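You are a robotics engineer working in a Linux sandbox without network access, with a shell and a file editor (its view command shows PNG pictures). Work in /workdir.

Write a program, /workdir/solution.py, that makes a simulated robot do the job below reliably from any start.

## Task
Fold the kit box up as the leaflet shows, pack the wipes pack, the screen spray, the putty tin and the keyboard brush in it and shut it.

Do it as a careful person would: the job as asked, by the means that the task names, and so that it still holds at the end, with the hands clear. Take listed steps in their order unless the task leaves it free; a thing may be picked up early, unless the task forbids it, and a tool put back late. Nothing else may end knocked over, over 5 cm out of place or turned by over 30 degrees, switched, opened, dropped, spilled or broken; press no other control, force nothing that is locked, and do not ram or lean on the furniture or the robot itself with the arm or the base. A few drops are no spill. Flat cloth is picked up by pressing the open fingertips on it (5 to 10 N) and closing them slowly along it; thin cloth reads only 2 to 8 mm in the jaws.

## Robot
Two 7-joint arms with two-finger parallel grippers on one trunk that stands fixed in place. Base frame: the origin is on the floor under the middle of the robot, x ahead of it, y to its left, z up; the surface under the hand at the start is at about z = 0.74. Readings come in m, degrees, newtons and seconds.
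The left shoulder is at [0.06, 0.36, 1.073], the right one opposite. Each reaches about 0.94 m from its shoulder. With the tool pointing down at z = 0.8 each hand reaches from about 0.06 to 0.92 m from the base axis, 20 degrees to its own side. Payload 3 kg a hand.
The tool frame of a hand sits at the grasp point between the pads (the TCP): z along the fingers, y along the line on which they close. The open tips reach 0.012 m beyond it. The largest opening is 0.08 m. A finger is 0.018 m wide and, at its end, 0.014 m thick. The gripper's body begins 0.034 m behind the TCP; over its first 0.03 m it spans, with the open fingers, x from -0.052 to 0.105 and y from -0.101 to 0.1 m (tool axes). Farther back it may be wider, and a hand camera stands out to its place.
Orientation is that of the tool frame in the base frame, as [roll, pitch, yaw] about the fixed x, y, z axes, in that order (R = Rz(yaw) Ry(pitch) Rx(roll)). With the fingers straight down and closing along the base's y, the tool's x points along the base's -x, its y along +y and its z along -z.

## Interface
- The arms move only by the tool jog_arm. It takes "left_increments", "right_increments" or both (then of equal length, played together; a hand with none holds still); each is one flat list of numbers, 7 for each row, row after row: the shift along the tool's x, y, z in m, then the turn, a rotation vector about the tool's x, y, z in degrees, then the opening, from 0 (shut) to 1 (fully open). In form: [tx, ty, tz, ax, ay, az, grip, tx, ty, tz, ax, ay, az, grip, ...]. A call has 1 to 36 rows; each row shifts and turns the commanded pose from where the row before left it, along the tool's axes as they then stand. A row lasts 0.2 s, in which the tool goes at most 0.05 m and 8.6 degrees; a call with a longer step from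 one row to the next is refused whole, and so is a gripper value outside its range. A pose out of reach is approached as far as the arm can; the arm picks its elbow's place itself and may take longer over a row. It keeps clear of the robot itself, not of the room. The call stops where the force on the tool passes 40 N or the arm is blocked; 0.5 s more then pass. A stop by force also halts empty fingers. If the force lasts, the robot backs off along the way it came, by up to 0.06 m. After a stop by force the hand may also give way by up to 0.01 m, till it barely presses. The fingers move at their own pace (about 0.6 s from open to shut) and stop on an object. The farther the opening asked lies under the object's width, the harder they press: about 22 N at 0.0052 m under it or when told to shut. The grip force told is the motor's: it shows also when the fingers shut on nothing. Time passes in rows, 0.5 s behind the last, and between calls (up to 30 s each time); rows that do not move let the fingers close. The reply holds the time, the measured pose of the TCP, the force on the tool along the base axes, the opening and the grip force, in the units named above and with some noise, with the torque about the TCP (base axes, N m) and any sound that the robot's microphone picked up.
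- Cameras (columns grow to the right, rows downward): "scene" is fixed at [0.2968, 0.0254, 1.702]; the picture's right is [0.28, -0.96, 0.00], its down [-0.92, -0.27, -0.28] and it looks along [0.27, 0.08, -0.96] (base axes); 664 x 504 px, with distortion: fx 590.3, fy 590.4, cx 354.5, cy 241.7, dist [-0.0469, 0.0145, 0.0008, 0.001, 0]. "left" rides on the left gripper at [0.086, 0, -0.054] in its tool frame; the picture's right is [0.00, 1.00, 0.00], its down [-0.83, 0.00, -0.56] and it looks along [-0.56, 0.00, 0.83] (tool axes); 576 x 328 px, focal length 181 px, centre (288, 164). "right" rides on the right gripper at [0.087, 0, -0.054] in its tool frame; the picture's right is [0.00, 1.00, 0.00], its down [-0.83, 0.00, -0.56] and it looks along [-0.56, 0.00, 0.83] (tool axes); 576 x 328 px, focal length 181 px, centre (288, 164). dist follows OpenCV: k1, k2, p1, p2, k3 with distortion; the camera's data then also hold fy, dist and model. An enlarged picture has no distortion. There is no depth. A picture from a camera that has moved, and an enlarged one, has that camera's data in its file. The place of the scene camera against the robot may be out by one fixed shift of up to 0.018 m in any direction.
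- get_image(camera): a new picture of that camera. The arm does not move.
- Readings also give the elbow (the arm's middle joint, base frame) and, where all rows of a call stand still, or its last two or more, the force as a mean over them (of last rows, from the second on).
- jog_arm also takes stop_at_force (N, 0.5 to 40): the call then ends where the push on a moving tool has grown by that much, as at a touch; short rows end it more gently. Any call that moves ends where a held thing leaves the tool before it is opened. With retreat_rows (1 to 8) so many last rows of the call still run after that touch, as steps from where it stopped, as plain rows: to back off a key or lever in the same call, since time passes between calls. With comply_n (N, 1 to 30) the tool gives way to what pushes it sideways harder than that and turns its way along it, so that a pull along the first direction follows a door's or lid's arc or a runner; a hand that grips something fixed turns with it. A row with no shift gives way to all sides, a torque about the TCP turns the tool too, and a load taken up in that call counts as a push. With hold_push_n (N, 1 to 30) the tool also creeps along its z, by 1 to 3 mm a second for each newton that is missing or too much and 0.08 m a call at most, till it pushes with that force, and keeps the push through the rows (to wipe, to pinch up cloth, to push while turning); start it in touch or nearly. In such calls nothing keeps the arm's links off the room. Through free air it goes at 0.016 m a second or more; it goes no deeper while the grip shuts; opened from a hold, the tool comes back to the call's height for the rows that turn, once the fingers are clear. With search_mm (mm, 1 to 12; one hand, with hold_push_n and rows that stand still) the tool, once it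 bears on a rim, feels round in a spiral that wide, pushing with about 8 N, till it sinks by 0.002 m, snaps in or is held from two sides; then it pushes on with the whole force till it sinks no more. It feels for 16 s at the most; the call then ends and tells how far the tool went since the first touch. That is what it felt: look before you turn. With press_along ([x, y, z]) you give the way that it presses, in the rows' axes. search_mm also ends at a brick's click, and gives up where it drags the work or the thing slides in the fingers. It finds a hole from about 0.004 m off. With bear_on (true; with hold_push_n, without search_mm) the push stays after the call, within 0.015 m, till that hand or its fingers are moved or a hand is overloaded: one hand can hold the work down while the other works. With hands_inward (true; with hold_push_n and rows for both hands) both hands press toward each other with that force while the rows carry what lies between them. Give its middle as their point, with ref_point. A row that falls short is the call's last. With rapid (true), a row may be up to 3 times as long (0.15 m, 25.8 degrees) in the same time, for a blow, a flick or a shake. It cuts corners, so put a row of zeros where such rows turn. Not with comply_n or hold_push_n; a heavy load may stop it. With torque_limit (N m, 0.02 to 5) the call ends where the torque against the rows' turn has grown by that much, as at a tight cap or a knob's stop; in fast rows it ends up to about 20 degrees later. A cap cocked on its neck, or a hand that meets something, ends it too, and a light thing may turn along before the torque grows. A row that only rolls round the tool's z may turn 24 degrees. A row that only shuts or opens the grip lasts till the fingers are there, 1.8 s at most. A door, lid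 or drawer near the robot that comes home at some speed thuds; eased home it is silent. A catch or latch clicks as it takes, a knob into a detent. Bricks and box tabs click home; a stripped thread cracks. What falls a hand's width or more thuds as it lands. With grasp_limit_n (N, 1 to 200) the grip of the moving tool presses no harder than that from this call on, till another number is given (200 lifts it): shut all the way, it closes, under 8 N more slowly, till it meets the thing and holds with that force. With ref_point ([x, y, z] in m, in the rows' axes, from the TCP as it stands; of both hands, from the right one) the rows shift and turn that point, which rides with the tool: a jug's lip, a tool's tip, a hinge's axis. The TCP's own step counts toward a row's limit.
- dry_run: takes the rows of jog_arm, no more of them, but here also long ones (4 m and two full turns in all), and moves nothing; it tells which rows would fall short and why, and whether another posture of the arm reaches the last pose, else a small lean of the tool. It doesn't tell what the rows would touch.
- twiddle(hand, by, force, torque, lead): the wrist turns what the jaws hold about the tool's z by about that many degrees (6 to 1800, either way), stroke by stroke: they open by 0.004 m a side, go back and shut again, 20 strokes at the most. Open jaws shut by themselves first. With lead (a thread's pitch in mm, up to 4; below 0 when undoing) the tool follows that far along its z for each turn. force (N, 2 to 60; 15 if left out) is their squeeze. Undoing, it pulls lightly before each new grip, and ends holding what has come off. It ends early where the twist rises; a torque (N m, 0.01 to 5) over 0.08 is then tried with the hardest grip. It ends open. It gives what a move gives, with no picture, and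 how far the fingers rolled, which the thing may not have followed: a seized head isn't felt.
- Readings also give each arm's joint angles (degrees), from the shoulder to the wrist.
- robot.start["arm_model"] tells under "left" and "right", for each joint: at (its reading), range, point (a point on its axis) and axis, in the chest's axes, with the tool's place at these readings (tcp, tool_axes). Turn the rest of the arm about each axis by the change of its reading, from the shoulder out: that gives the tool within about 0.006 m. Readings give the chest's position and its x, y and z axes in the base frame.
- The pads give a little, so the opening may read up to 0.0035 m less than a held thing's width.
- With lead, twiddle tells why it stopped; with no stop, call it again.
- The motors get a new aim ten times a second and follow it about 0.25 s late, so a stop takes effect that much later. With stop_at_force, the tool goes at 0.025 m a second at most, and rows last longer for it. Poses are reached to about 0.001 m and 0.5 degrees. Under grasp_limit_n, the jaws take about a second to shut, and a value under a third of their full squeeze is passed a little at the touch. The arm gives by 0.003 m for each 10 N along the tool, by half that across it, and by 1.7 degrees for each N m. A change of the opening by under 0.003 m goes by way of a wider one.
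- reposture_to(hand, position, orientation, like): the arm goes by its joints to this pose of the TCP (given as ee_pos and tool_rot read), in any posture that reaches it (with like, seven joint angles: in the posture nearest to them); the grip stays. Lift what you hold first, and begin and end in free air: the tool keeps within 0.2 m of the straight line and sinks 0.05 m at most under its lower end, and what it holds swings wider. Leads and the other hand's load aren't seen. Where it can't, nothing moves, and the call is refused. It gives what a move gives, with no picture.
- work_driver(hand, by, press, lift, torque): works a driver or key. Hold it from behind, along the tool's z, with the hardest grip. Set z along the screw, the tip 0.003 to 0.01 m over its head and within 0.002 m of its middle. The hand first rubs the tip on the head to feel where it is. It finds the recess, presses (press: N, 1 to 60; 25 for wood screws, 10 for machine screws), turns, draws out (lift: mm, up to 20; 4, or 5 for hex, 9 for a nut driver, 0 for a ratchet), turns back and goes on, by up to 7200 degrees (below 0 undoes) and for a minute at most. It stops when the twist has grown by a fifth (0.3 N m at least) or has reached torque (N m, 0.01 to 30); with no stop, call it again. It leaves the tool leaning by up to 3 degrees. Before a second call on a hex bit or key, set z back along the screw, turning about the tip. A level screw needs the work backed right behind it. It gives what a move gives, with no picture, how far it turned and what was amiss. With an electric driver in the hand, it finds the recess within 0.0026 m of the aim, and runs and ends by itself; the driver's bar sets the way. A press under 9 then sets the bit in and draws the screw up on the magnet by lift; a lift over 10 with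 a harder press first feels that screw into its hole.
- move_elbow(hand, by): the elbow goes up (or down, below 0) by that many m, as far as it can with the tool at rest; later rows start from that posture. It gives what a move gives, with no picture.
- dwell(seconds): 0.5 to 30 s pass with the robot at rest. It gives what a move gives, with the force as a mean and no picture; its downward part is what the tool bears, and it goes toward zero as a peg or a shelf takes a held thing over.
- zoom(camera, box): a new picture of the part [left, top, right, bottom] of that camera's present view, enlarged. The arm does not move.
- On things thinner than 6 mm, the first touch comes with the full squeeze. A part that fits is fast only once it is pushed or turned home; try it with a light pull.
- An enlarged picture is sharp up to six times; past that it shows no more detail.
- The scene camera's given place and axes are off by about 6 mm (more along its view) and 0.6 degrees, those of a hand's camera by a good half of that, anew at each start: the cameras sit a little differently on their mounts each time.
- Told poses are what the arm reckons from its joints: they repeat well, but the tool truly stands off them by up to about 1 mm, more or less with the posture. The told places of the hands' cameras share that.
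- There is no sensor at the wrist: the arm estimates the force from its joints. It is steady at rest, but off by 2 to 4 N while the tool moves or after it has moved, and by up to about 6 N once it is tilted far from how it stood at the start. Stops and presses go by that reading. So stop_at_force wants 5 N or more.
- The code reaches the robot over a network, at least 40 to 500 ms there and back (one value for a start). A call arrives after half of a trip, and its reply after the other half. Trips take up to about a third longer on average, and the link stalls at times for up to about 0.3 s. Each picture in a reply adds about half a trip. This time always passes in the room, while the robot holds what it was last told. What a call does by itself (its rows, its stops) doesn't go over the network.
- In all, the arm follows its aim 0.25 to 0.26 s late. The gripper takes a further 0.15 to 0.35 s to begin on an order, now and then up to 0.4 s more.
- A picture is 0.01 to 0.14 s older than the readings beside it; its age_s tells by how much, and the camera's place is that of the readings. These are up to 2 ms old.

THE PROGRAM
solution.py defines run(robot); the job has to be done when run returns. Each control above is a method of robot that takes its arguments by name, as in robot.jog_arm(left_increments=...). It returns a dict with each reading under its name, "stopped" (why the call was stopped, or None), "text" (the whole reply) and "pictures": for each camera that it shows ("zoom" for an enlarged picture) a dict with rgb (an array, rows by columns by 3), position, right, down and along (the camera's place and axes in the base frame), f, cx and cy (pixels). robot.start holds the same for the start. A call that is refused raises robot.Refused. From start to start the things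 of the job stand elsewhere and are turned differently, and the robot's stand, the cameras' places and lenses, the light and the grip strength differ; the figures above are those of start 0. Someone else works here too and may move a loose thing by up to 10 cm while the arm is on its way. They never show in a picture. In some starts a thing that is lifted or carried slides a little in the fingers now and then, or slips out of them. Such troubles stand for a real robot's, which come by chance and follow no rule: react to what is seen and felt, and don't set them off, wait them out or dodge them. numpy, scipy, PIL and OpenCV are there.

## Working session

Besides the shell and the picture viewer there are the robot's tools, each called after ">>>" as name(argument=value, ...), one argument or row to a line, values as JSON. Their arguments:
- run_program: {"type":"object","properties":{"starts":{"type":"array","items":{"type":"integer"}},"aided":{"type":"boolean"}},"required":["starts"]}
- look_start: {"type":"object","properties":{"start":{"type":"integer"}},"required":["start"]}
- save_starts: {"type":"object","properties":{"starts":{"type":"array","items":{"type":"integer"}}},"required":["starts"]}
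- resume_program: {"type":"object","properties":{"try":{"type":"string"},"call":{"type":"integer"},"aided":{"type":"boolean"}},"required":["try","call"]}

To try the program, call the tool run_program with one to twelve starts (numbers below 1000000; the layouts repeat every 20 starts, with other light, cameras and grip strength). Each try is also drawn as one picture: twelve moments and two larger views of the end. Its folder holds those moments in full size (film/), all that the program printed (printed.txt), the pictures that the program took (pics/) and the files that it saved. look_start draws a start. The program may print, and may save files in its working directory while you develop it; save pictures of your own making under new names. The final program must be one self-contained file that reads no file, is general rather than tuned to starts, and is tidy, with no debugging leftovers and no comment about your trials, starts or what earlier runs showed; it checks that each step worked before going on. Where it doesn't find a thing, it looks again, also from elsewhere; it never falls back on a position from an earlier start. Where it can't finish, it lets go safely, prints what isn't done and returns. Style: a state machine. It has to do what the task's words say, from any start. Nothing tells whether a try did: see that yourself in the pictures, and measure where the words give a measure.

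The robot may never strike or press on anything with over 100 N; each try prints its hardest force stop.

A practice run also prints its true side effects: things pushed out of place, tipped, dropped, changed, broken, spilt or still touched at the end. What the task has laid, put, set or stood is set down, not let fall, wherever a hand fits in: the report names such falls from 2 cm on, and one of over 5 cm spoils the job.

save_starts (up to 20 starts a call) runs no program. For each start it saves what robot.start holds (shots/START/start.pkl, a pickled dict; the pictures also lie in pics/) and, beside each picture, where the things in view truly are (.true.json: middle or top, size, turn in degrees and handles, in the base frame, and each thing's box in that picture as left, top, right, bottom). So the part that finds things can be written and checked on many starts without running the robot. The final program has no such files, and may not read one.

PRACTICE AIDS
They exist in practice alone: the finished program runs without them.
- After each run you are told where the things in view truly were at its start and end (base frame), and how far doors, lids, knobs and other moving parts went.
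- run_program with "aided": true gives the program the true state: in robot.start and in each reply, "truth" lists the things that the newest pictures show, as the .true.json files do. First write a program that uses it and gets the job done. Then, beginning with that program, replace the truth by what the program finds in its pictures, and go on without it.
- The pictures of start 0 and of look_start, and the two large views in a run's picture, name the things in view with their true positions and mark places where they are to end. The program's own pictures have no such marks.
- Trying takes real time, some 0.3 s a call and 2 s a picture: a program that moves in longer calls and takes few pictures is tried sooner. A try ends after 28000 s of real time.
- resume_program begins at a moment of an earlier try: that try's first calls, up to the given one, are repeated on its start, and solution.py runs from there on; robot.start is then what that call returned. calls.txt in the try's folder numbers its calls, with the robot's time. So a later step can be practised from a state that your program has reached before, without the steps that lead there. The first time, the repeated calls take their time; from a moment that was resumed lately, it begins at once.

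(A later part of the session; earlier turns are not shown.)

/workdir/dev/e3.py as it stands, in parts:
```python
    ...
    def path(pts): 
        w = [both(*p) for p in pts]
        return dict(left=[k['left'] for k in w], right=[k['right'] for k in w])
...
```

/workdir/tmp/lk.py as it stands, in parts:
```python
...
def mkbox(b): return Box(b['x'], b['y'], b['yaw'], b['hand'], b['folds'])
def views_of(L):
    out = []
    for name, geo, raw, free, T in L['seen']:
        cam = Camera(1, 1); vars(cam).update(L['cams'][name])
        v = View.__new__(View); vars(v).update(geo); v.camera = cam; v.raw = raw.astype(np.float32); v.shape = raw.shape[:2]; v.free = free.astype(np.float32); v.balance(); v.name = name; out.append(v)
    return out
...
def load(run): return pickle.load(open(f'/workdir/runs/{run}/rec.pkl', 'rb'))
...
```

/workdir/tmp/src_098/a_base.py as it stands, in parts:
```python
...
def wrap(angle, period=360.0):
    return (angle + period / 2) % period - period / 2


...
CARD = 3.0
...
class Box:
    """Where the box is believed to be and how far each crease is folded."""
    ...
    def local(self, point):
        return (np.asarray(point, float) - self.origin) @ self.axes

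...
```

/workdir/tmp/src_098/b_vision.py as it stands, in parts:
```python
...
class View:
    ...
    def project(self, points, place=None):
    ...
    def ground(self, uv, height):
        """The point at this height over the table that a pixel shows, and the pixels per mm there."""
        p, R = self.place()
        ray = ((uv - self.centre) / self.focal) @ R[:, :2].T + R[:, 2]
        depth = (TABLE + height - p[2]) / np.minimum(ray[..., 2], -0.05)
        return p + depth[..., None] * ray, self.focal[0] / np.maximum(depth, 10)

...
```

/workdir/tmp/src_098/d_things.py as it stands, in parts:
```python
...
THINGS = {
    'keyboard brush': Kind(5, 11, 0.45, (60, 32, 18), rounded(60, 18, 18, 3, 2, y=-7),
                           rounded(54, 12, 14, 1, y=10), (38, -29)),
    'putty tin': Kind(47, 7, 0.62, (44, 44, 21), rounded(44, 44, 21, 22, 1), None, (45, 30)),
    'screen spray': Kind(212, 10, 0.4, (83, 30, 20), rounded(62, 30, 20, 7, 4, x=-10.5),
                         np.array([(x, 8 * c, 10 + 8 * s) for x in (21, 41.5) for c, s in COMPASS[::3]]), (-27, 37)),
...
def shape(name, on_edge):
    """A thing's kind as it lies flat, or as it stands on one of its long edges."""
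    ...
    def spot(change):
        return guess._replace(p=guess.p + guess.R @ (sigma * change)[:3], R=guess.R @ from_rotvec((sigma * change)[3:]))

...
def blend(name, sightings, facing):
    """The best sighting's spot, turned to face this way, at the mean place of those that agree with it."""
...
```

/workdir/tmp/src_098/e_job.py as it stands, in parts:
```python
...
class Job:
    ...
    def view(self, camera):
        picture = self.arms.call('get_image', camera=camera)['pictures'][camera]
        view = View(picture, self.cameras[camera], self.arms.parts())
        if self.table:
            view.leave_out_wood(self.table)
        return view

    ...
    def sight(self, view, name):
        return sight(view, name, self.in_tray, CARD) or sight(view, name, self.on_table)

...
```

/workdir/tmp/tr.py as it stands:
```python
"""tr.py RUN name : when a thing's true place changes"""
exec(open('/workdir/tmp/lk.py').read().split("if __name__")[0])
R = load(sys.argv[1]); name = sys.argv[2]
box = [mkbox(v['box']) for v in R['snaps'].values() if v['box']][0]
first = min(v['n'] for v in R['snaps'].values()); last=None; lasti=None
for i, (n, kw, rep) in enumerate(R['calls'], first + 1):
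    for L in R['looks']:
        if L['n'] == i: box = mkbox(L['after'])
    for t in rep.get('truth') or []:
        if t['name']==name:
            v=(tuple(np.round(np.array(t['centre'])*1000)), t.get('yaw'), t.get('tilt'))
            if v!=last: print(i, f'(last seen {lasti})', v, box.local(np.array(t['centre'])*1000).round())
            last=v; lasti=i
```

```bash
cd /workdir && sed -n '/== raise_back/,/== tuck/p' runs/099_start26/log.txt | cut -c1-200; python3 - <<'EOF'
exec(open('/workdir/tmp/lk.py').read().split("if __name__")[0])
R = load('099_start26')
for i,(n,kw,rep) in enumerate(R['calls'],1):
    if i in (390,402,406,411,412,413,414,415,420,421):
        T={t['name']:t for t in rep.get('truth') or []}
        b=T.get('kit box') or T.get('kit box inside top')
        if not b: continue
        box=Box(b['centre'][0]*1000,b['centre'][1]*1000,b['yaw'])
        print(i,b['name'],[(k[:5],box.local(np.array(T[k]['centre'])*1000).round().tolist(),round(T[k]['yaw']-b['yaw'])) for k in THINGS if k in T])
EOF
python3 tmp/cl.py 099_start35 328 345 | cut -c1-200
```

```text
== raise_back_wall #258-277 t=513 gap 83('bar', 'j6') fmax 19 sw[51, 53]
  things #280 kb[158. 144.]e[2. 1.] pt[237.  26.]e[3. 1.] ss[258. 359.]e[-2. -1.] wp[245. 258.]e[-1.  1.]
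  things #284 kb[157. 142.]e[ 2. -1.] pt[238.  24.]e[ 3. -2.] wp[247. 255.]e[ 1. -2.]
== pick_thing #277-289 t=533 gap 387('bar', 'bar') fmax 3 sw[55, 47]
   ! 293 ["stopped in row 15 (right hand): the force on the tool changed by as much as was asked; the commanded pose now lies on the row's line, as far along as the tool got"]
== pack_thing #289-295 t=546 gap 350('bar', 'bar') fmax 2 sw[55, 36]
  look #298 sh0.94/426 at 435,-99,2 err[ 1.6 -1.3] 1.1 ri=90/86 in=90/93 ba=33/34 fl=91/98 fbe=94 fw=92/93 nbe=89 nw=49/48
  things #298 kb[158. 144.]e[2. 4.] pt[45. 28.]e[ 2. -1.] wp[247. 254.]e[-1.  1.]
== check_packing #295-298 t=550 gap 166('block', 'block') fmax 3 sw[50, 55]
  things #301 kb[159. 141.]e[2. 2.] pt[45. 28.]e[ 2. -1.] wp[246. 254.]e[-1.  1.]
  things #305 kb[158. 140.]e[2. 1.] pt[43. 33.]e[-1.  3.] ss[266. 358.]e[3. 2.] wp[252. 252.]e[ 4. -0.]
  things #309 ss[262. 355.]e[-0. -1.] wp[248. 250.]e[ 0. -2.]
== pick_thing #298-314 t=574 gap 570('upper', 'upper') fmax 3 sw[52, 55]
== pack_thing #314-320 t=589 gap 226('bar', 'bar') fmax 3 sw[48, 56]
  look #323 sh0.92/420 at 435,-99,2 err[ 2.  -1.3] 1.1 ri=90/86 in=90/93 ba=33/34 fl=89/98 fbe=94 fw=92/93 nbe=89 nw=49/48
  things #323 kb[158. 144.]e[2. 4.] pt[45. 28.]e[ 2. -1.] ss[-24.  38.]e[2. 2.] wp[246. 253.]e[-1.  1.]
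== check_packing #320-323 t=593 gap 165('block', 'block') fmax 2 sw[64, 55]
  things #326 kb[159. 141.]e[2. 2.] pt[45. 28.]e[ 2. -2.] ss[-24.  38.]e[2. 2.] wp[246. 253.]e[-1.  1.]
  things #330 kb[156. 137.]e[ 0. -2.] wp[247. 251.]e[-1. -1.]
== pick_thing #323-335 t=614 gap 417('block', 'bar') fmax 3 sw[59, 55]
   ! 339 ["stopped in row 15 (left hand): the force on the tool changed by as much as was asked; the commanded pose now lies on the row's line, as far along as the tool got"]
== pack_thing #335-341 t=629 gap 175('bar', 'bar') fmax 3 sw[57, 55]
  look #344 sh0.93/419 at 434,-101,2 err[ 1.3 -1.1] 0.2 ri=90/86 in=90/93 ba=32/34 fl=88/98 fbe=95 fw=91/93 nbe=89 nw=49/48
  things #344 kb[159. 145.]e[2. 4.] pt[45. 28.]e[ 2. -2.] ss[-24.  42.]e[1. 1.] wp[-31. -22.]e[ 1. -2.]
== check_packing #341-344 t=632 gap 164('block', 'block') fmax 2 sw[70, 53]
  things #347 kb[159. 142.]e[2. 1.] pt[46. 22.]e[ 2. -9.] ss[-24.  42.]e[1. 1.] wp[-31. -22.]e[ 1. -2.]
== pick_thing #344-347 t=632 gap 999() fmax 0 sw[70, 53]
  look #352 sh0.88/297 at 434,-102,2 err[ 1.2 -2.1] 0.2 ri=90/86 in=90/93 ba=32 fl=88/98 fbe=92 fw=90/93 nbe=88/90 nw=48/48
  look #360 sh0.83/337 at 436,-9,13 err[ 1.8 -2.3] 1.0 ri=90/85 in=90/94 ba=32 fl=88/98 fbe=92 fw=91/93 nbe=88 nw=48/48
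== clear_way #347-366 t=666 gap 140('block', 'bar') fmax 25 sw[71, 61]
  look #369 sh0.87/445 at 436,-8,13 err[ 2.  -1.4] 0.1 ba=32/33 fl=88/98 fbe=92 fw=91/93 nbe=88 nw=48/48
  things #369 kb[160.  20.]e[2. 2.] pt[46. 28.]e[ 3. -2.] ss[-24.  42.]e[2. 1.] wp[-31. -22.]e[ 1. -2.]
== check_packing #366-369 t=668 gap 162('block', 'block') fmax 2 sw[71, 61]
  things #372 kb[161.  19.]e[2. 1.] pt[46. 28.]e[ 3. -1.] ss[-24.  42.]e[2. 1.] wp[-31. -22.]e[ 1. -3.]
  things #376 kb[157.  20.]e[-1.  1.]
== pick_thing #369-381 t=688 gap 339('bar', 'bar') fmax 4 sw[60, 62]
== pack_thing #381-387 t=699 gap 265('bar', 'bar') fmax 3 sw[59, 62]
  look #390 sh0.90/463 at 437,-9,13 err[ 1.3 -1.6] 0.9 ba=32/33 fl=88/98 fbe=92 fw=91/93 nbe=88 nw=49/48
  things #390 kb[ 44. -30.]e[ 4. -1.] pt[46. 34.]e[1. 4.] ss[-24.  42.]e[1. 0.] wp[-30. -22.]e[ 2. -2.]
== check_packing #387-390 t=703 gap 159('block', 'block') fmax 2 sw[74, 60]
  look #394 sh0.88/345 at 437,-10,13 err[ 1.1 -2.4] 0.8 ba=32 fl=88/98 fbe=89 fw=90/93 nbe=88/90 nw=48/48
  look #402 sh0.94/357 at 533,-39,-6 err[ 2.  -1.1] 0.2 ri=90/87 ba=32 fl=87/98 fbe=89 fw=91/93 nbe=88 nw=49/48
== turn_to_shut #390-402 t=724 gap 65('bar', 'bar') fmax 4 sw[76, 43]
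  look #406 sh0.92/404 at 534,-38,-6 err[3.4 0. ] 0.2 ri=90/87 ba=32/33 fl=97/98 fbe=90/84 fw=92 nbe=88/90 nw=48
== tuck_wing #402-416 t=754 gap 51('block', 'block') fmax 29 sw[65, 66]
390 kit box [('keybo', [42.0, -28.0, 12.0], 1), ('putty', [45.0, 30.0, 13.0], -56), ('scree', [-25.0, 40.0, 13.0], -89), ('wipes', [-30.0, -21.0, 13.0], 0)]
402 kit box [('keybo', [42.0, -30.0, 12.0], 1), ('putty', [46.0, 29.0, 13.0], -57), ('scree', [-23.0, 42.0, 13.0], -90), ('wipes', [-29.0, -20.0, 13.0], -1)]
406 kit box [('keybo', [42.0, -30.0, 12.0], 1), ('putty', [46.0, 29.0, 13.0], -57), ('scree', [-23.0, 42.0, 13.0], -90), ('wipes', [-29.0, -20.0, 13.0], -1)]
411 kit box [('keybo', [41.0, -30.0, 12.0], 1), ('putty', [45.0, 29.0, 13.0], -57), ('scree', [-24.0, 42.0, 13.0], -90), ('wipes', [-30.0, -19.0, 13.0], -1)]
412 kit box [('keybo', [41.0, -30.0, 12.0], 1), ('putty', [45.0, 29.0, 13.0], -57), ('scree', [-24.0, 42.0, 13.0], -90), ('wipes', [-30.0, -19.0, 13.0], -1)]
413 kit box [('keybo', [41.0, -30.0, 12.0], 1), ('putty', [45.0, 29.0, 14.0], -57), ('scree', [-23.0, 42.0, 13.0], -90), ('wipes', [-30.0, -20.0, 13.0], -1)]
414 kit box [('keybo', [43.0, -29.0, 12.0], 2), ('putty', [46.0, 30.0, 14.0], -56), ('scree', [-24.0, 41.0, 13.0], -89), ('wipes', [-30.0, -20.0, 13.0], 0)]
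415 kit box [('keybo', [43.0, -29.0, 12.0], 2), ('putty', [46.0, 30.0, 13.0], -56), ('scree', [-24.0, 41.0, 13.0], -89), ('wipes', [-30.0, -20.0, 13.0], 0)]
420 kit box [('keybo', [41.0, -31.0, 12.0], 1), ('putty', [45.0, 29.0, 13.0], -57), ('scree', [-23.0, 41.0, 13.0], -90), ('wipes', [-30.0, -20.0, 13.0], -1)]
421 kit box [('keybo', [41.0, -31.0, 12.0], 1), ('putty', [46.0, 29.0, 13.0], -57), ('scree', [-23.0, 42.0, 13.0], -90), ('wipes', [-30.0, -20.0, 13.0], -1)]
332 jog13 F[-0 -70.3 191.9][1 3 1]w80 D[-86.6 631.9 240.7][-1 -0 0]w80 bac=33 box=[-0 -2 1] fbe=84 flw=92 fro=89 fs=89 inn=90 lid=-1 nbe=89 ns=89 rim=89 tilt=0
333 jog4 F[59.3 25.2 192.7][0 2 -0]w80 D[-86.9 632.2 240.8][-2 1 0]w80
334 jog4 F[60.3 26.6 76.9][1 2 -1]w80 D[-86.7 632.5 240.5][-0 0 0]w80
335 jog3 F[60.4 25.5 42 ][-0 1 -2]w80 D[-86.2 632 240.9][-1 -0 1]w80
336 jog5 F[60.6 24.9 22.1][2 1 1]w80 D[-86.1 632 240.9][-1 0 0]w80
337 jog4 F[46.7 24.7 22.6][1 1 -1]w51 D[-86.2 632 240.9][-1 1 1]w80 bac=33 box=[-8 -2 1] fbe=84 flw=92 fro=89 fs=89 inn=90 lid=-1 nbe=89 ns=89 rim=89 tilt=0
338 jog2 F[46.5 24.8 22.7][1 2 2]w45 D[-86.2 632 240.9][-1 0 1]w80 bac=33 box=[-10 -2 1] fbe=86 flw=92 fro=89 fs=91 inn=90 lid=-1 nbe=89 ns=89 rim=89 tilt=0
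339 jog3 F[46.9 25 36.7][0 3 -3]w45 D[-86.1 632 240.9][-1 1 1]w80 bac=33 box=[-9 -1 14] fbe=86 flw=92 fro=89 fs=91 inn=90 lid=-1 nbe=89 ns=89 rim=89 tilt=2
340 jog25 F[45.3 29.3 79.2][-1 2 -2]w45 D[-86.1 632 240.8][-1 -1 1]w80 bac=33 box=[20 86 56] fbe=86 flw=92 fro=89 fs=91 inn=90 lid=-1 nbe=89 ns=89 rim=89 tilt=1
342 jog1 F[44.2 30.4 79.1][1 1 -2]w45 D[-86.1 632 240.9][-1 -0 0]w80 bac=33 box=[19 87 56] fbe=86 flw=92 fro=89 fs=91 inn=90 lid=-1 nbe=89 nlw=45 ns=89 rim=89 tilt=1
343 jog16 F[44.7 30.4 22.8][0 2 0]w45 D[-86.1 631.9 240.9][-1 0 1]w80 bac=33 box=[19 87 1] fbe=87 flw=92 fro=89 fs=91 inn=90 lid=-1 nbe=89 nlw=45 ns=89 rim=89 tilt=0
344 jog2 F[44.7 30.6 22.8][2 1 -2]w50 D[-86.1 632 240.9][-1 0 1]w80
345 jog5 F[44.4 30.7 111.5][1 1 -2]w50 D[-86.1 632 240.9][-1 1 1]w80
```

```bash
cd /workdir && cat tmp/lk.py | head -30; cat tmp/it.py | head -30
```

```text
"""lk.py RUN look_index [redo]: draws the stored looks"""
import pickle, sys, time, glob
exec(''.join(open(f).read() for f in sorted(glob.glob('/workdir/src/*.py'))))
np.set_printoptions(precision=1, suppress=True, linewidth=200)
def draw(view, box, k=2, matches=True, crop=True):
    im = cv2.resize(np.clip(view.rgb[..., ::-1] * (0.6 + 0.4 * view.free[..., None]), 0, 255).astype('u1'), None, fx=k, fy=k, interpolation=cv2.INTER_CUBIC)
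    for c in box.solids():
        uv = (view.project(c) + 0.5) * k - 0.5
        cv2.polylines(im, [cv2.convexHull(np.int32(np.clip(uv, -4000, 4000) * 8))], True, (255, 255, 0), 1, cv2.LINE_AA, 3)
    return im
def mkbox(b): return Box(b['x'], b['y'], b['yaw'], b['hand'], b['folds'])
def views_of(L):
    out = []
    for name, geo, raw, free, T in L['seen']:
        cam = Camera(1, 1); vars(cam).update(L['cams'][name])
        v = View.__new__(View); vars(v).update(geo); v.camera = cam; v.raw = raw.astype(np.float32); v.shape = raw.shape[:2]; v.free = free.astype(np.float32); v.balance(); v.name = name; out.append(v)
    return out
def truth_of(L):
    T = {}
    for x in L['seen']: T.update(x[4] or {})
    return T
def load(run): return pickle.load(open(f'/workdir/runs/{run}/rec.pkl', 'rb'))
if __name__ == '__main__':
    R = load(sys.argv[1]); L = [l for l in R['looks'] if l['n'] == int(sys.argv[2])][0]
    k = float(sys.argv[3]) if len(sys.argv) > 3 else 1.7
    cv2.imwrite('/workdir/tmp/a.png', np.vstack([draw(v, mkbox(L['after']), k) for v in views_of(L)]))
"""it.py RUN call : things in a view"""
exec(open('/workdir/tmp/lk.py').read().split("if __name__")[0])
R = load(sys.argv[1]); ims = []
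for n in map(int, sys.argv[2:]):
    _, x, truth = [v for v in R['views'] if v[0] == n][0]
    v = views_of(dict(seen=[x], cams=R['snaps']['end']['cameras']))[0]
    j = Job.__new__(Job); j.box = mkbox([s for s in R['snaps'].values() if s['n'] <= n + 1][-1]['box']); j.table = Table(*R['snaps']['end']['extra']['table'][2])
    im = cv2.resize(np.clip(v.rgb[..., ::-1] * 1.4, 0, 255).astype('u1'), None, fx=4, fy=4, interpolation=cv2.INTER_CUBIC); pts = []
    def dr(uv, col): cv2.polylines(im, [cv2.convexHull(np.int32(((uv + .5) * 4 - .5) * 8))], True, col, 1, cv2.LINE_AA, 3); pts.append(uv.mean(0))
    for name, kind in THINGS.items():
        s = j.sight(v, name); t = [t for t in truth if t['name'] == name]
        if not s: continue
        hull, _ = patch(v, kind, 10, lambda p: np.linalg.norm(p - s.spot.p) < 40)
        if hull is not None: dr(hull, (255, 255, 255))
        dr(v.project(s.spot.p + kind.body @ s.spot.R.T), (255, 255, 0))
        print(n, x[0], name, j.box.local(s.spot.p), round(s.miss, 1), *([s.spot.p[:2] - np.array(t[0]['centre'][:2]) * 1000] if t else []))
    c = np.int32(np.median(pts, 0) * 4) if pts else (1100, 600); x0, y0 = np.clip(c[0] - 300, 0, im.shape[1] - 600), np.clip(c[1] - 325, 0, im.shape[0] - 650)
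    ims.append(im[y0:y0 + 650, x0:x0 + 600])
cv2.imwrite('/workdir/tmp/a.png', np.hstack(ims))
```

```bash
cd /workdir && python3 tmp/it.py 099_start35 319 320
```

```text
319 left keyboard brush [ 43.1 -37.    3. ] 0.8 [ 3.3 -7. ]
319 left putty tin [49.6 23.3  3. ] 3.7 [ 1.9 -9.7]
319 left wipes pack [209.6 200.2   0. ] 0.9 [0.1 0.2]
320 right keyboard brush [ 40.1 -39.2   3. ] 1.1 [ 0.2 -9. ]
320 right putty tin [49.4 32.1  3. ] 7.3 [ 1.9 -0.9]
320 right wipes pack [219.2 204.8   0. ] 23.8 [9.8 4.6]
```

View /workdir/tmp/a.png

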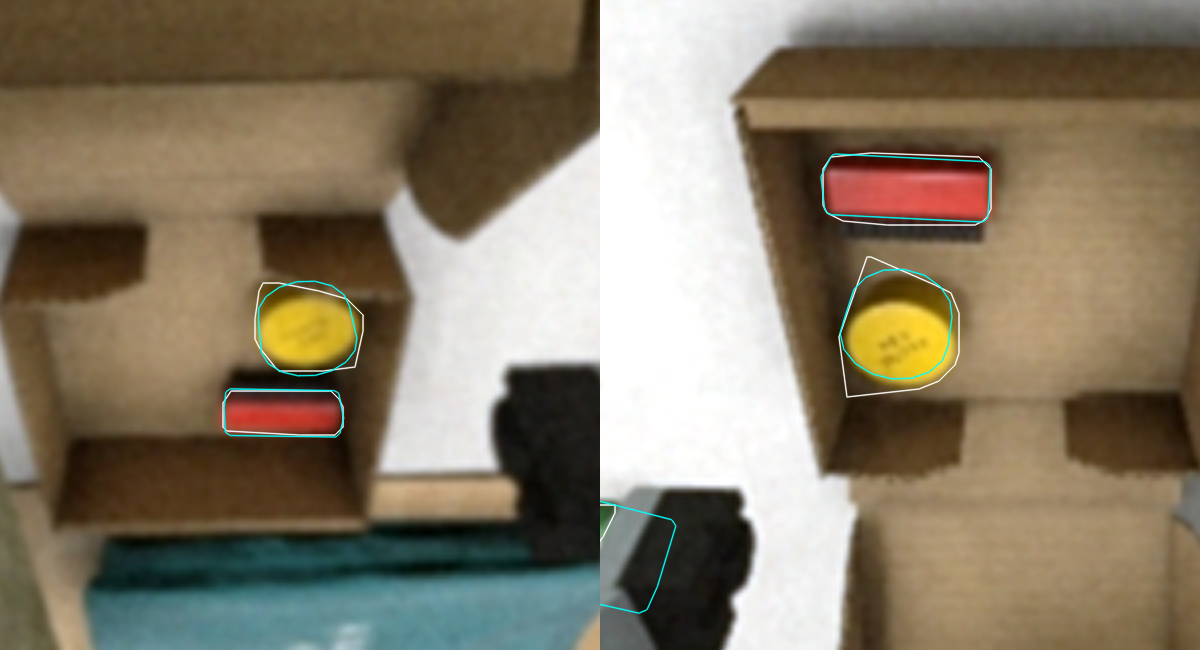

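```bash
cd /workdir && cat > tmp/ev.py <<'EOF'
"""ev.py : sightings of the things in all stored views, under variants of patch()"""
exec(open('/workdir/tmp/lk.py').read().split("if __name__")[0])
from multiprocessing import Pool
import os
def make(opening, low):
    def patch(view, kind, height, wanted):
        hue, saturation, value = np.moveaxis(cv2.cvtColor(view.rgb, cv2.COLOR_RGB2HSV), 2, 0)
        least = low if kind.hue == 47 and low else 0.6 * kind.saturation
        tinged = (abs(wrap(hue - kind.hue)) < kind.hue_range) & (saturation > least) & (value > 20)
        if opening: tinged = cv2.morphologyEx(np.uint8(tinged), cv2.MORPH_OPEN, np.ones((3, 3), np.uint8)) > 0
        count, labels, _, centres = cv2.connectedComponentsWithStats(cv2.dilate(np.uint8(tinged), np.ones((5, 5), np.uint8)))
        sizes = np.bincount(labels[tinged & (saturation > kind.saturation)], minlength=count)
        for label in np.argsort(-sizes)[:6]:
            point, scale = view.ground(centres[label], height)
            if sizes[label] > max(15, 80 * scale ** 2) and wanted(point):
                return cv2.convexHull(np.int32(np.argwhere(tinged & (labels == label))[:, ::-1]))[:, 0], point
        return None, None
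    return patch
VAR = {'now': make(0, 0), 'open': make(1, 0), 's55': make(0, .55), 's62': make(0, .62), 'open55': make(1, .55), 's70': make(0, .7)}
def one(run):
    R = load(run); out = []; name = 'putty tin'
    for n, x, truth in R['views']:
        t = [t for t in truth or [] if t['name'] == name]
        if not t or t[0]['centre'][2] > 0.756 or n < 16 or x[0] == 'scene' and n % 2: continue
        c = np.array(t[0]['centre']) * 1000; tray = c[2] > 752
        v = views_of(dict(seen=[x], cams=R['snaps']['end']['cameras']))[0]
        uv = v.project(c)
        if not (20 < uv[0] < v.shape[1] - 20 and 20 < uv[1] < v.shape[0] - 20) or (not tray and n % 3): continue
        row = []
        for k, f in VAR.items():
            globals()['patch'] = f
            s = sight(v, name, lambda p: np.linalg.norm(p - c) < 40, CARD * tray)
            row.append((s.miss, np.linalg.norm(s.spot.p[:2] - c[:2])) if s else (99, 99))
        out.append((run, n, x[0], tray, row))
    return out
if __name__ == '__main__':
    runs = [r for r in sorted(os.listdir('runs')) if r[:3] in ('088', '089', '091', '099') and os.path.exists(f'runs/{r}/rec.pkl')]
    res = sum(Pool(8).map(one, runs), [])
    for tray in (False, True):
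        for cam in ('hand', 'scene'):
            A = np.array([r[4] for r in res if r[3] == tray and (r[2] == 'scene') == (cam == 'scene')])
            print('tray' if tray else 'table', cam, len(A))
            for i, k in enumerate(VAR):
                ok = A[:, i, 0] < 3
                print('   ', k, f'ok {ok.mean():.2f} miss {np.median(A[ok, i, 0]):.2f} err', np.percentile(A[ok, i, 1], [50, 90, 99]))
EOF
nproc; time python3 tmp/ev.py
```

```text
2
table hand 305
    now ok 0.66 miss 0.76 err [ 2.3  4.9 10.6]
    open ok 0.67 miss 0.81 err [ 2.4  5.  11.8]
    s55 ok 0.62 miss 1.71 err [ 2.6  5.1 12.6]
    s62 ok 0.45 miss 2.03 err [2.7 5.  8.1]
    open55 ok 0.58 miss 1.72 err [2.7 5.1 9.3]
    s70 ok 0.23 miss 2.26 err [ 2.5  5.1 12.9]
table scene 15
    now ok 0.87 miss 0.51 err [2.5 3.2 4.2]
    open ok 0.87 miss 0.51 err [2.5 3.2 4.2]
    s55 ok 0.80 miss 1.58 err [2.3 2.7 3.8]
    s62 ok 0.53 miss 2.25 err [2.4 3.  3.8]
    open55 ok 0.53 miss 1.57 err [2.3 2.8 3.8]
    s70 ok 0.13 miss 2.51 err [2.7 2.9 2.9]
tray hand 433
    now ok 0.67 miss 2.20 err [ 6.  10.5 19.4]
    open ok 0.71 miss 2.19 err [ 6.3 10.4 19.3]
    s55 ok 0.70 miss 2.14 err [ 5.9 10.4 19.3]
    s62 ok 0.71 miss 2.07 err [ 5.7 10.5 19.4]
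    open55 ok 0.71 miss 2.16 err [ 6.3 10.4 19.3]
    s70 ok 0.69 miss 2.05 err [ 5.4 10.4 19.4]
tray scene 22
    now ok 0.82 miss 2.00 err [1.7 3.5 3.7]
    open ok 0.86 miss 1.73 err [1.8 3.8 4.7]
    s55 ok 0.77 miss 1.58 err [1.7 3.2 3.8]
    s62 ok 0.45 miss 1.44 err [1.8 2.4 3. ]
    open55 ok 0.18 miss 2.09 err [3.9 4.5 4.6]
numpy/_core/fromnumeric.py:3860: RuntimeWarning: Mean of empty slice.
  return _methods._mean(a, axis=axis, dtype=dtype,
numpy/_core/_methods.py:144: RuntimeWarning: invalid value encountered in scalar divide
  ret = ret.dtype.type(ret / rcount)
Traceback (most recent call last):
  File "/workdir/tmp/ev.py", line 45, in <module>
    print('   ', k, f'ok {ok.mean():.2f} miss {np.median(A[ok, i, 0]):.2f} err', np.percentile(A[ok, i, 1], [50, 90, 99]))
                                                                                 ~~~~~~~~~~~~~^^^^^^^^^^^^^^^^^^^^^^^^^^^
IndexError: index -1 is out of bounds for axis 0 with size 0

real	1m59.661s
user	3m50.850s
sys	0m3.654s
```

```bash
cd /workdir && cat > tmp/ev2.py <<'EOF'
"""ev2.py : sightings in the tray at check_packing"""
exec(open('/workdir/tmp/ev.py').read().split("VAR =")[0])
VAR = {'now': make(0, 0), 'open': make(1, 0)}
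def one(run):
    R = load(run); out = []
    starts = [v['n'] for k, v in R['snaps'].items() if k.startswith('check_packing')]
    for L in R['looks']:
        if not any(0 < L['n'] - s < 6 for s in starts): continue
        truth = {t['name']: t for n, x, tr in R['views'] if L['n'] - 1 <= n <= L['n'] for t in tr or []}
        if 'kit box' not in truth: continue
        box = mkbox(L['after']); b = truth['kit box']; tb = Box(b['centre'][0] * 1000, b['centre'][1] * 1000, box.yaw + wrap(b['yaw'] - box.yaw, 180), box.hand)
        views = views_of(L)
        for name in THINGS:
            if name not in truth: continue
            c = np.array(truth[name]['centre']) * 1000
            if abs(tb.local(c)[:2]).max() > 70: continue
            row = []
            for k, f in VAR.items():
                globals()['patch'] = f
                ss = [s for s in (sight(v, name, lambda p: abs(box.local(p)[:2]).max() < 80, CARD) for v in views) if s]
                if not ss: row.append((99, 0, 0)); continue
                best = min(s.miss for s in ss)
                good = [s for s in ss if s.miss < max(3, best + .01)]
                sp = blend(name, good, sum(s.facing for s in good))
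                row.append((best, *(box.local(sp.p) - tb.local(c))[:2]))
            out.append((run, L['n'], name, row))
    return out
if __name__ == '__main__':
    runs = [r for r in sorted(os.listdir('runs')) if r[:3] in ('087', '088', '089', '091', '099') and os.path.exists(f'runs/{r}/rec.pkl')]
    res = sum(Pool(2).map(one, runs), [])
    for name in THINGS:
        A = np.array([r[3] for r in res if r[2] == name])
        for i, k in enumerate(VAR):
            print(name, k, len(A), 'miss', np.percentile(A[:, i, 0], [50, 90, 97, 100]), 'ex', np.percentile(A[:, i, 1], [0, 10, 50, 90, 100]), 'ey', np.percentile(A[:, i, 2], [0, 50, 100]))
EOF
time python3 tmp/ev2.py
```

```text
keyboard brush now 95 miss [1.  1.2 1.3 2.7] ex [ 0.2  0.7  1.5  2.5 27.6] ey [-5.1 -1.  13.5]
keyboard brush open 95 miss [0.9 1.2 1.4 2.3] ex [ 0.2  0.7  1.4  2.4 28.9] ey [-3.9 -1.2 14.1]
putty tin now 74 miss [2.  2.3 2.7 3.7] ex [ -1.1  -0.8  -0.1   1.3 106.6] ey [-11.1  -0.   56.6]
putty tin open 74 miss [2.  2.2 2.4 2.6] ex [ -1.4  -0.7   0.1   1.4 106.4] ey [-2.3  0.5 55.6]
screen spray now 48 miss [1.  1.3 1.6 1.9] ex [-1.4 -0.8 -0.2  0.9  1.5] ey [-1.9 -0.3  3.9]
screen spray open 48 miss [1.1 1.6 1.9 2.4] ex [-1.4 -0.8 -0.2  0.9  1.5] ey [-1.5  0.3  3.8]
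wipes pack now 24 miss [1.6 1.8 1.9 2. ] ex [-2.3 -1.2 -0.3  0.4  0.7] ey [-2.2 -0.4  4.5]
wipes pack open 24 miss [1.6 1.9 2.  2. ] ex [-2.3 -1.1 -0.1  0.3  0.8] ey [-1.4 -0.   4.8]
real	0m19.443s
user	0m35.983s
sys	0m1.265s
```

```bash
cd /workdir && cat > tmp/ev3.py <<'EOF'
exec(open('/workdir/tmp/ev.py').read().split("VAR =")[0].replace("if opening: tinged", "if opening == 2: tinged = cv2.medianBlur(np.uint8(tinged), 3) > 0\n        if opening == 1: tinged"))
VAR = {'now': make(0, 0), 'open': make(1, 0), 'med': make(2, 0)}
def one(run):
    R = load(run); out = []
    for n, x, truth in R['views']:
        if x[0] != 'scene' and n % 7: continue
        v = views_of(dict(seen=[x], cams=R['snaps']['end']['cameras']))[0]
        for t in truth or []:
            name = t['name']
            if name not in THINGS or t['centre'][2] > 0.7515: continue
            c = np.array(t['centre']) * 1000; uv = v.project(c)
            if not (20 < uv[0] < v.shape[1] - 20 and 20 < uv[1] < v.shape[0] - 20): continue
            row = []
            for k, f in VAR.items():
                globals()['patch'] = f
                s = sight(v, name, lambda p: np.linalg.norm(p - c) < 40)
                row.append((s.miss, np.linalg.norm(s.spot.p[:2] - c[:2])) if s else (99, 99))
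            out.append((name, x[0] == 'scene', row))
    return out
if __name__ == '__main__':
    runs = [r for r in sorted(os.listdir('runs')) if r[:3] in ('089', '091', '099') and os.path.exists(f'runs/{r}/rec.pkl')]
    res = sum(Pool(2).map(one, runs), [])
    for name in THINGS:
        for scene in (False, True):
            A = np.array([r[2] for r in res if r[0] == name and r[1] == scene])
            print(name, 'scene' if scene else 'hand', len(A), *[f'| {k} ok {(A[:, i, 0] < 3).mean():.2f} m {np.median(A[A[:, i, 0] < 3, i, 0]):.2f} e{np.percentile(A[A[:, i, 0] < 3, i, 1], [50, 90])}' for i, k in enumerate(VAR)])
EOF
time python3 tmp/ev3.py
```

```text
keyboard brush hand 121 | now ok 0.66 m 1.18 e[ 8.4 12.9] | open ok 0.64 m 1.15 e[ 8.6 13.4] | med ok 0.64 m 1.18 e[ 9.1 13.6]
keyboard brush scene 64 | now ok 0.80 m 1.58 e[10.4 12.7] | open ok 0.78 m 1.57 e[10.6 12.6] | med ok 0.78 m 1.52 e[10.4 12.7]
putty tin hand 132 | now ok 0.75 m 0.78 e[2.5 4.9] | open ok 0.73 m 0.85 e[2.4 5. ] | med ok 0.74 m 0.80 e[2.6 4.9]
putty tin scene 71 | now ok 0.73 m 0.51 e[2.5 3. ] | open ok 0.73 m 0.51 e[2.5 3. ] | med ok 0.73 m 0.51 e[2.5 3. ]
screen spray hand 107 | now ok 0.52 m 1.62 e[ 3.5 21.7] | open ok 0.45 m 1.70 e[ 3.2 19.8] | med ok 0.49 m 1.63 e[ 3.5 20.5]
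screen spray scene 94 | now ok 0.72 m 0.51 e[ 2.7 22.1] | open ok 0.66 m 0.65 e[ 2.6 21.7] | med ok 0.72 m 0.59 e[ 2.8 22.3]
wipes pack hand 157 | now ok 0.58 m 0.87 e[1.8 4.7] | open ok 0.48 m 0.97 e[1.8 5.1] | med ok 0.54 m 1.00 e[2.1 4.8]
wipes pack scene 116 | now ok 0.77 m 0.65 e[1.3 2.5] | open ok 0.77 m 0.75 e[1.4 2.4] | med ok 0.77 m 0.83 e[1.4 2.5]
real	0m56.912s
user	1m43.374s
sys	0m1.306s
```

```bash
cd /workdir && python3 tmp/cl.py 099_start23 234 250 | cut -c1-170;  python3 tmp/cl.py 099_start37 322 326 | cut -c1-170; python3 tmp/tr.py 099_start37 "wipes pack" | cut -c1-150 | tail -8;  sed -n '/== check_packing #308/,/== check_packing #350/p' runs/099_start37/log.txt | cut -c1-170
```

```text
234 jog4 F[0 149.4 14.5][-1 -3 10]w60 D[1.3 334.7 111.8][-2 -1 -1]w80 box=[1 -1 2] fbe=88 fla=20 flw=16 fs=90 inn=91 nbe=90 nlw=12 ns=90 tilt=0
235 jog4 F[0 149.5 14.3][-3 -7 23]w60 D[1.2 334.7 112 ][-1 -1 -0]w80
236 jog2 F[0 149.5 14.2][-4 -8 28]w60 D[1.1 334.6 112 ][-2 -1 -1]w80 box=[1 -0 2] fbe=88 fla=20 flw=16 fs=90 inn=91 nbe=90 nlw=12 ns=90 tilt=0
237 jog7 F[0.1 149.6 14.2][-3 -7 28]w60 D[82.8 258.6 27.2][-3 0 1]w80
238 jog3 F[0.1 149.7 14.2][-3 -7 28]w60 D[82.5 259.3 19.2][-5 1 4]w80
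239 jog21 F[-0.7 150.7 14.3][-3 -5 27]w60 D[8.2 259.8 23.1][4 -2 14]w80 box=[3 1 2] fbe=88 fla=20 flw=172 fs=90 inn=91 nbe=90 nlw=12 ns=90 tilt=0
240 jog11 F[-0.6 150.7 14.3][-3 -5 27]w60 D[69.3 259.5 75.7][-3 -0 0]w80 box=[3 1 2] fbe=88 fla=20 flw=93 fs=90 inn=91 nbe=90 nlw=12 ns=90 tilt=0
241 jog9 F[-0.5 150.8 14.3][-4 -5 28]w60 D[-83.6 259.7 26.6][-2 -1 1]w80
242 jog3 F[-0.5 150.8 14.3][-3 -4 27]w60 D[-83.3 259.1 19.2][-2 0 6]w80 box=[3 1 2] fbe=88 fla=20 flw=93 fs=90 inn=91 nbe=90 nlw=12 ns=89 tilt=0
243 jog16 F[4.6 149.6 14.5][7 -4 25]w60 D[-29.6 258.9 45.5][-9 -3 4]w80 box=[4 -0 2] fbe=88 fla=20 flw=93 fs=90 inn=91 nbe=90 nlw=92 ns=89 tilt=0
244 jog9 F[4.6 149.9 14.5][7 -3 24]w60 D[-67.8 259.3 75.8][-3 -1 -0]w80 box=[4 -0 2] fbe=88 fla=20 flw=93 fs=90 inn=91 nbe=90 nlw=47 ns=89 tilt=0
245 jog7 F[4.5 149.9 14.5][6 -3 25]w60 D[0.8 347.6 22.8][-3 0 1]w40
246 jog3 F[4.4 149.9 14.5][6 -4 26]w60 D[1.1 348.4 14.8][-3 -0 1]w40
247 jog36 F[4.2 149.9 14.5][6 -4 25]w60 D[1 271.5 18.6][-4 7 16]w40 box=[4 -0 2] fbe=88 fla=172 flw=93 fs=90 inn=91 nbe=90 nlw=47 ns=89 tilt=0
248 jog11 F[4.2 150.2 14.4][6 -3 25]w60 D[0.8 337.9 70.9][-3 -0 -1]w40 box=[4 -0 2] fbe=88 fla=98 flw=93 fs=90 inn=91 nbe=90 nlw=47 ns=89 tilt=0
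249 jog1 F[3.6 150.5 14.9][-0 0 1]w60 D[0.9 337.6 70.7][-3 1 -0]w40 box=[3 -0 2] fbe=88 fla=98 flw=93 fs=90 inn=91 nbe=90 nlw=47 ns=89 tilt=0
250 jog9 F[3.5 150.5 14.9][0 0 0]w60 D[0.9 337 201.4][-1 0 -2]w40
322 jog2 F[-57.7 -315.3 238.8][-2 0 1]w80 D[209.1 338.1 19 ][-0 1 -0]w45 bac=33 box=[2 0 1] fbe=85 fla=98 flw=92 fro=89 lid=-1 rim=89 tilt=0
323 jog3 F[-57.7 -315.3 238.8][-1 0 0]w80 D[209.2 338.5 36.7][1 1 -2]w45
324 jog31 F[-58 -316.7 238.2][-1 -1 -1]w80 D[203.4 330.5 193.8][-0 -1 -1]w0 box=[2 0 1] fbe=85 fla=98 flw=92 fro=89 inn=90 lid=-1 rim=89 tilt=0
325 jog1 F[-57.5 -315 238.8][-0 -0 -0]w80 D[204.6 332.7 193 ][1 0 1]w0
326 jog1 F[-57.6 -315.1 238.8][-0 -0 -0]w80 D[204.7 332.9 200.5][0 1 1]w0
345 (last seen 344) ((np.float64(464.0), np.float64(-178.0), np.float64(810.0)), -2.0, 0) [-33. -21.  70.]
347 (last seen 346) ((np.float64(466.0), np.float64(-178.0), np.float64(810.0)), -2.0, 0) [-31. -21.  70.]
348 (last seen 347) ((np.float64(465.0), np.float64(-179.0), np.float64(753.0)), -2.0, 0) [-32. -22.  13.]
349 (last seen 348) ((np.float64(466.0), np.float64(-179.0), np.float64(753.0)), -2.0, 0) [-31. -22.  13.]
361 (last seen 360) ((np.float64(466.0), np.float64(-180.0), np.float64(753.0)), -2.0, 0) [-31. -23.  13.]
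362 (last seen 361) ((np.float64(464.0), np.float64(-182.0), np.float64(753.0)), -7.0, 0) [-33. -25.  13.]
381 (last seen 380) ((np.float64(464.0), np.float64(-185.0), np.float64(753.0)), -7.0, 0) [-31. -24.  13.]
384 (last seen 383) ((np.float64(464.0), np.float64(-186.0), np.float64(753.0)), -7.0, 0) [-31. -25.  13.]
== check_packing #308-311 t=544 gap 166('block', 'block') fmax 2 sw[59, 57]
  things #314 kb[ 39. -31.]e[ 1. -2.] pt[47. 25.]e[-1. -5.] ss[-24.  37.]e[-1.  0.] wp[209. 335.]e[-0. -2.]
  things #318 wp[209. 338.]e[0. 0.]
== pick_thing #311-323 t=563 gap 366('block', 'bar') fmax 3 sw[64, 55]
   ! 324 ['stopped in row 9 (left hand): the held thing left the tool; the commanded pose is now the measured one']
TROUBLE pack_thing a move ended early: stopped in row 9 (left hand): the held thing left the tool; the commanded pose is now the measured one
 at #324 t=566 F[-58 -317 238][-1 -1 -1]w80 D[203 331 194][-0 -1 -1]w0 fbe=85 fw=92 fl=98 fr=89 in=90 li=-1 ri=89 box[1.5 0.5 1. ] tilt0
== pack_thing #323-324 t=566 gap 529('j6', 'bar') fmax 2 sw[63, 55]
  look #329 sh0.93/435 at 497,-158,-2 err[-1.7 -0.8] 0.2 ba=32/33 fl=70/98 fbe=92 fw=91/92 nbe=94 nw=47/47
== take_stock #326-329 t=571 gap 170('block', 'block') fmax 2 sw[58, 57]
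  look #332 sh0.92/431 at 497,-158,-2 err[-1.6 -0.6] 0.2 ba=32/33 fl=68/98 fbe=91 fw=91/92 nbe=94 nw=48/47
  things #332 kb[ 39. -32.]e[ 1. -3.] pt[46. 27.]e[-1. -3.] ss[-25.  37.]e[-1.  1.]
== check_packing #329-332 t=573 gap 166('block', 'block') fmax 1 sw[58, 57]
  things #335 kb[ 39. -31.]e[ 0. -2.] pt[47. 25.]e[-1. -5.] ss[-24.  37.]e[-1. -0.] wp[225. 328.]e[-0. -1.]
  things #339 wp[225. 330.]e[-0.  1.]
== pick_thing #332-344 t=592 gap 368('block', 'bar') fmax 2 sw[62, 54]
== pack_thing #344-350 t=608 gap 131('bar', 'bar') fmax 2 sw[50, 54]
  look #353 sh0.93/431 at 498,-158,-2 err[-1.3 -0.6] 0.3 ba=32/33 fl=67/98 fbe=91 fw=91/92 nbe=94 nw=48/47
  things #353 kb[ 39. -32.]e[ 1. -3.] pt[47. 28.]e[-1. -2.] ss[-24.  35.]e[-0. -2.] wp[-33. -23.]e[-2. -0.]
== check_packing #350-353 t=611 gap 166('block', 'block') fmax 2 sw[60, 56]
```

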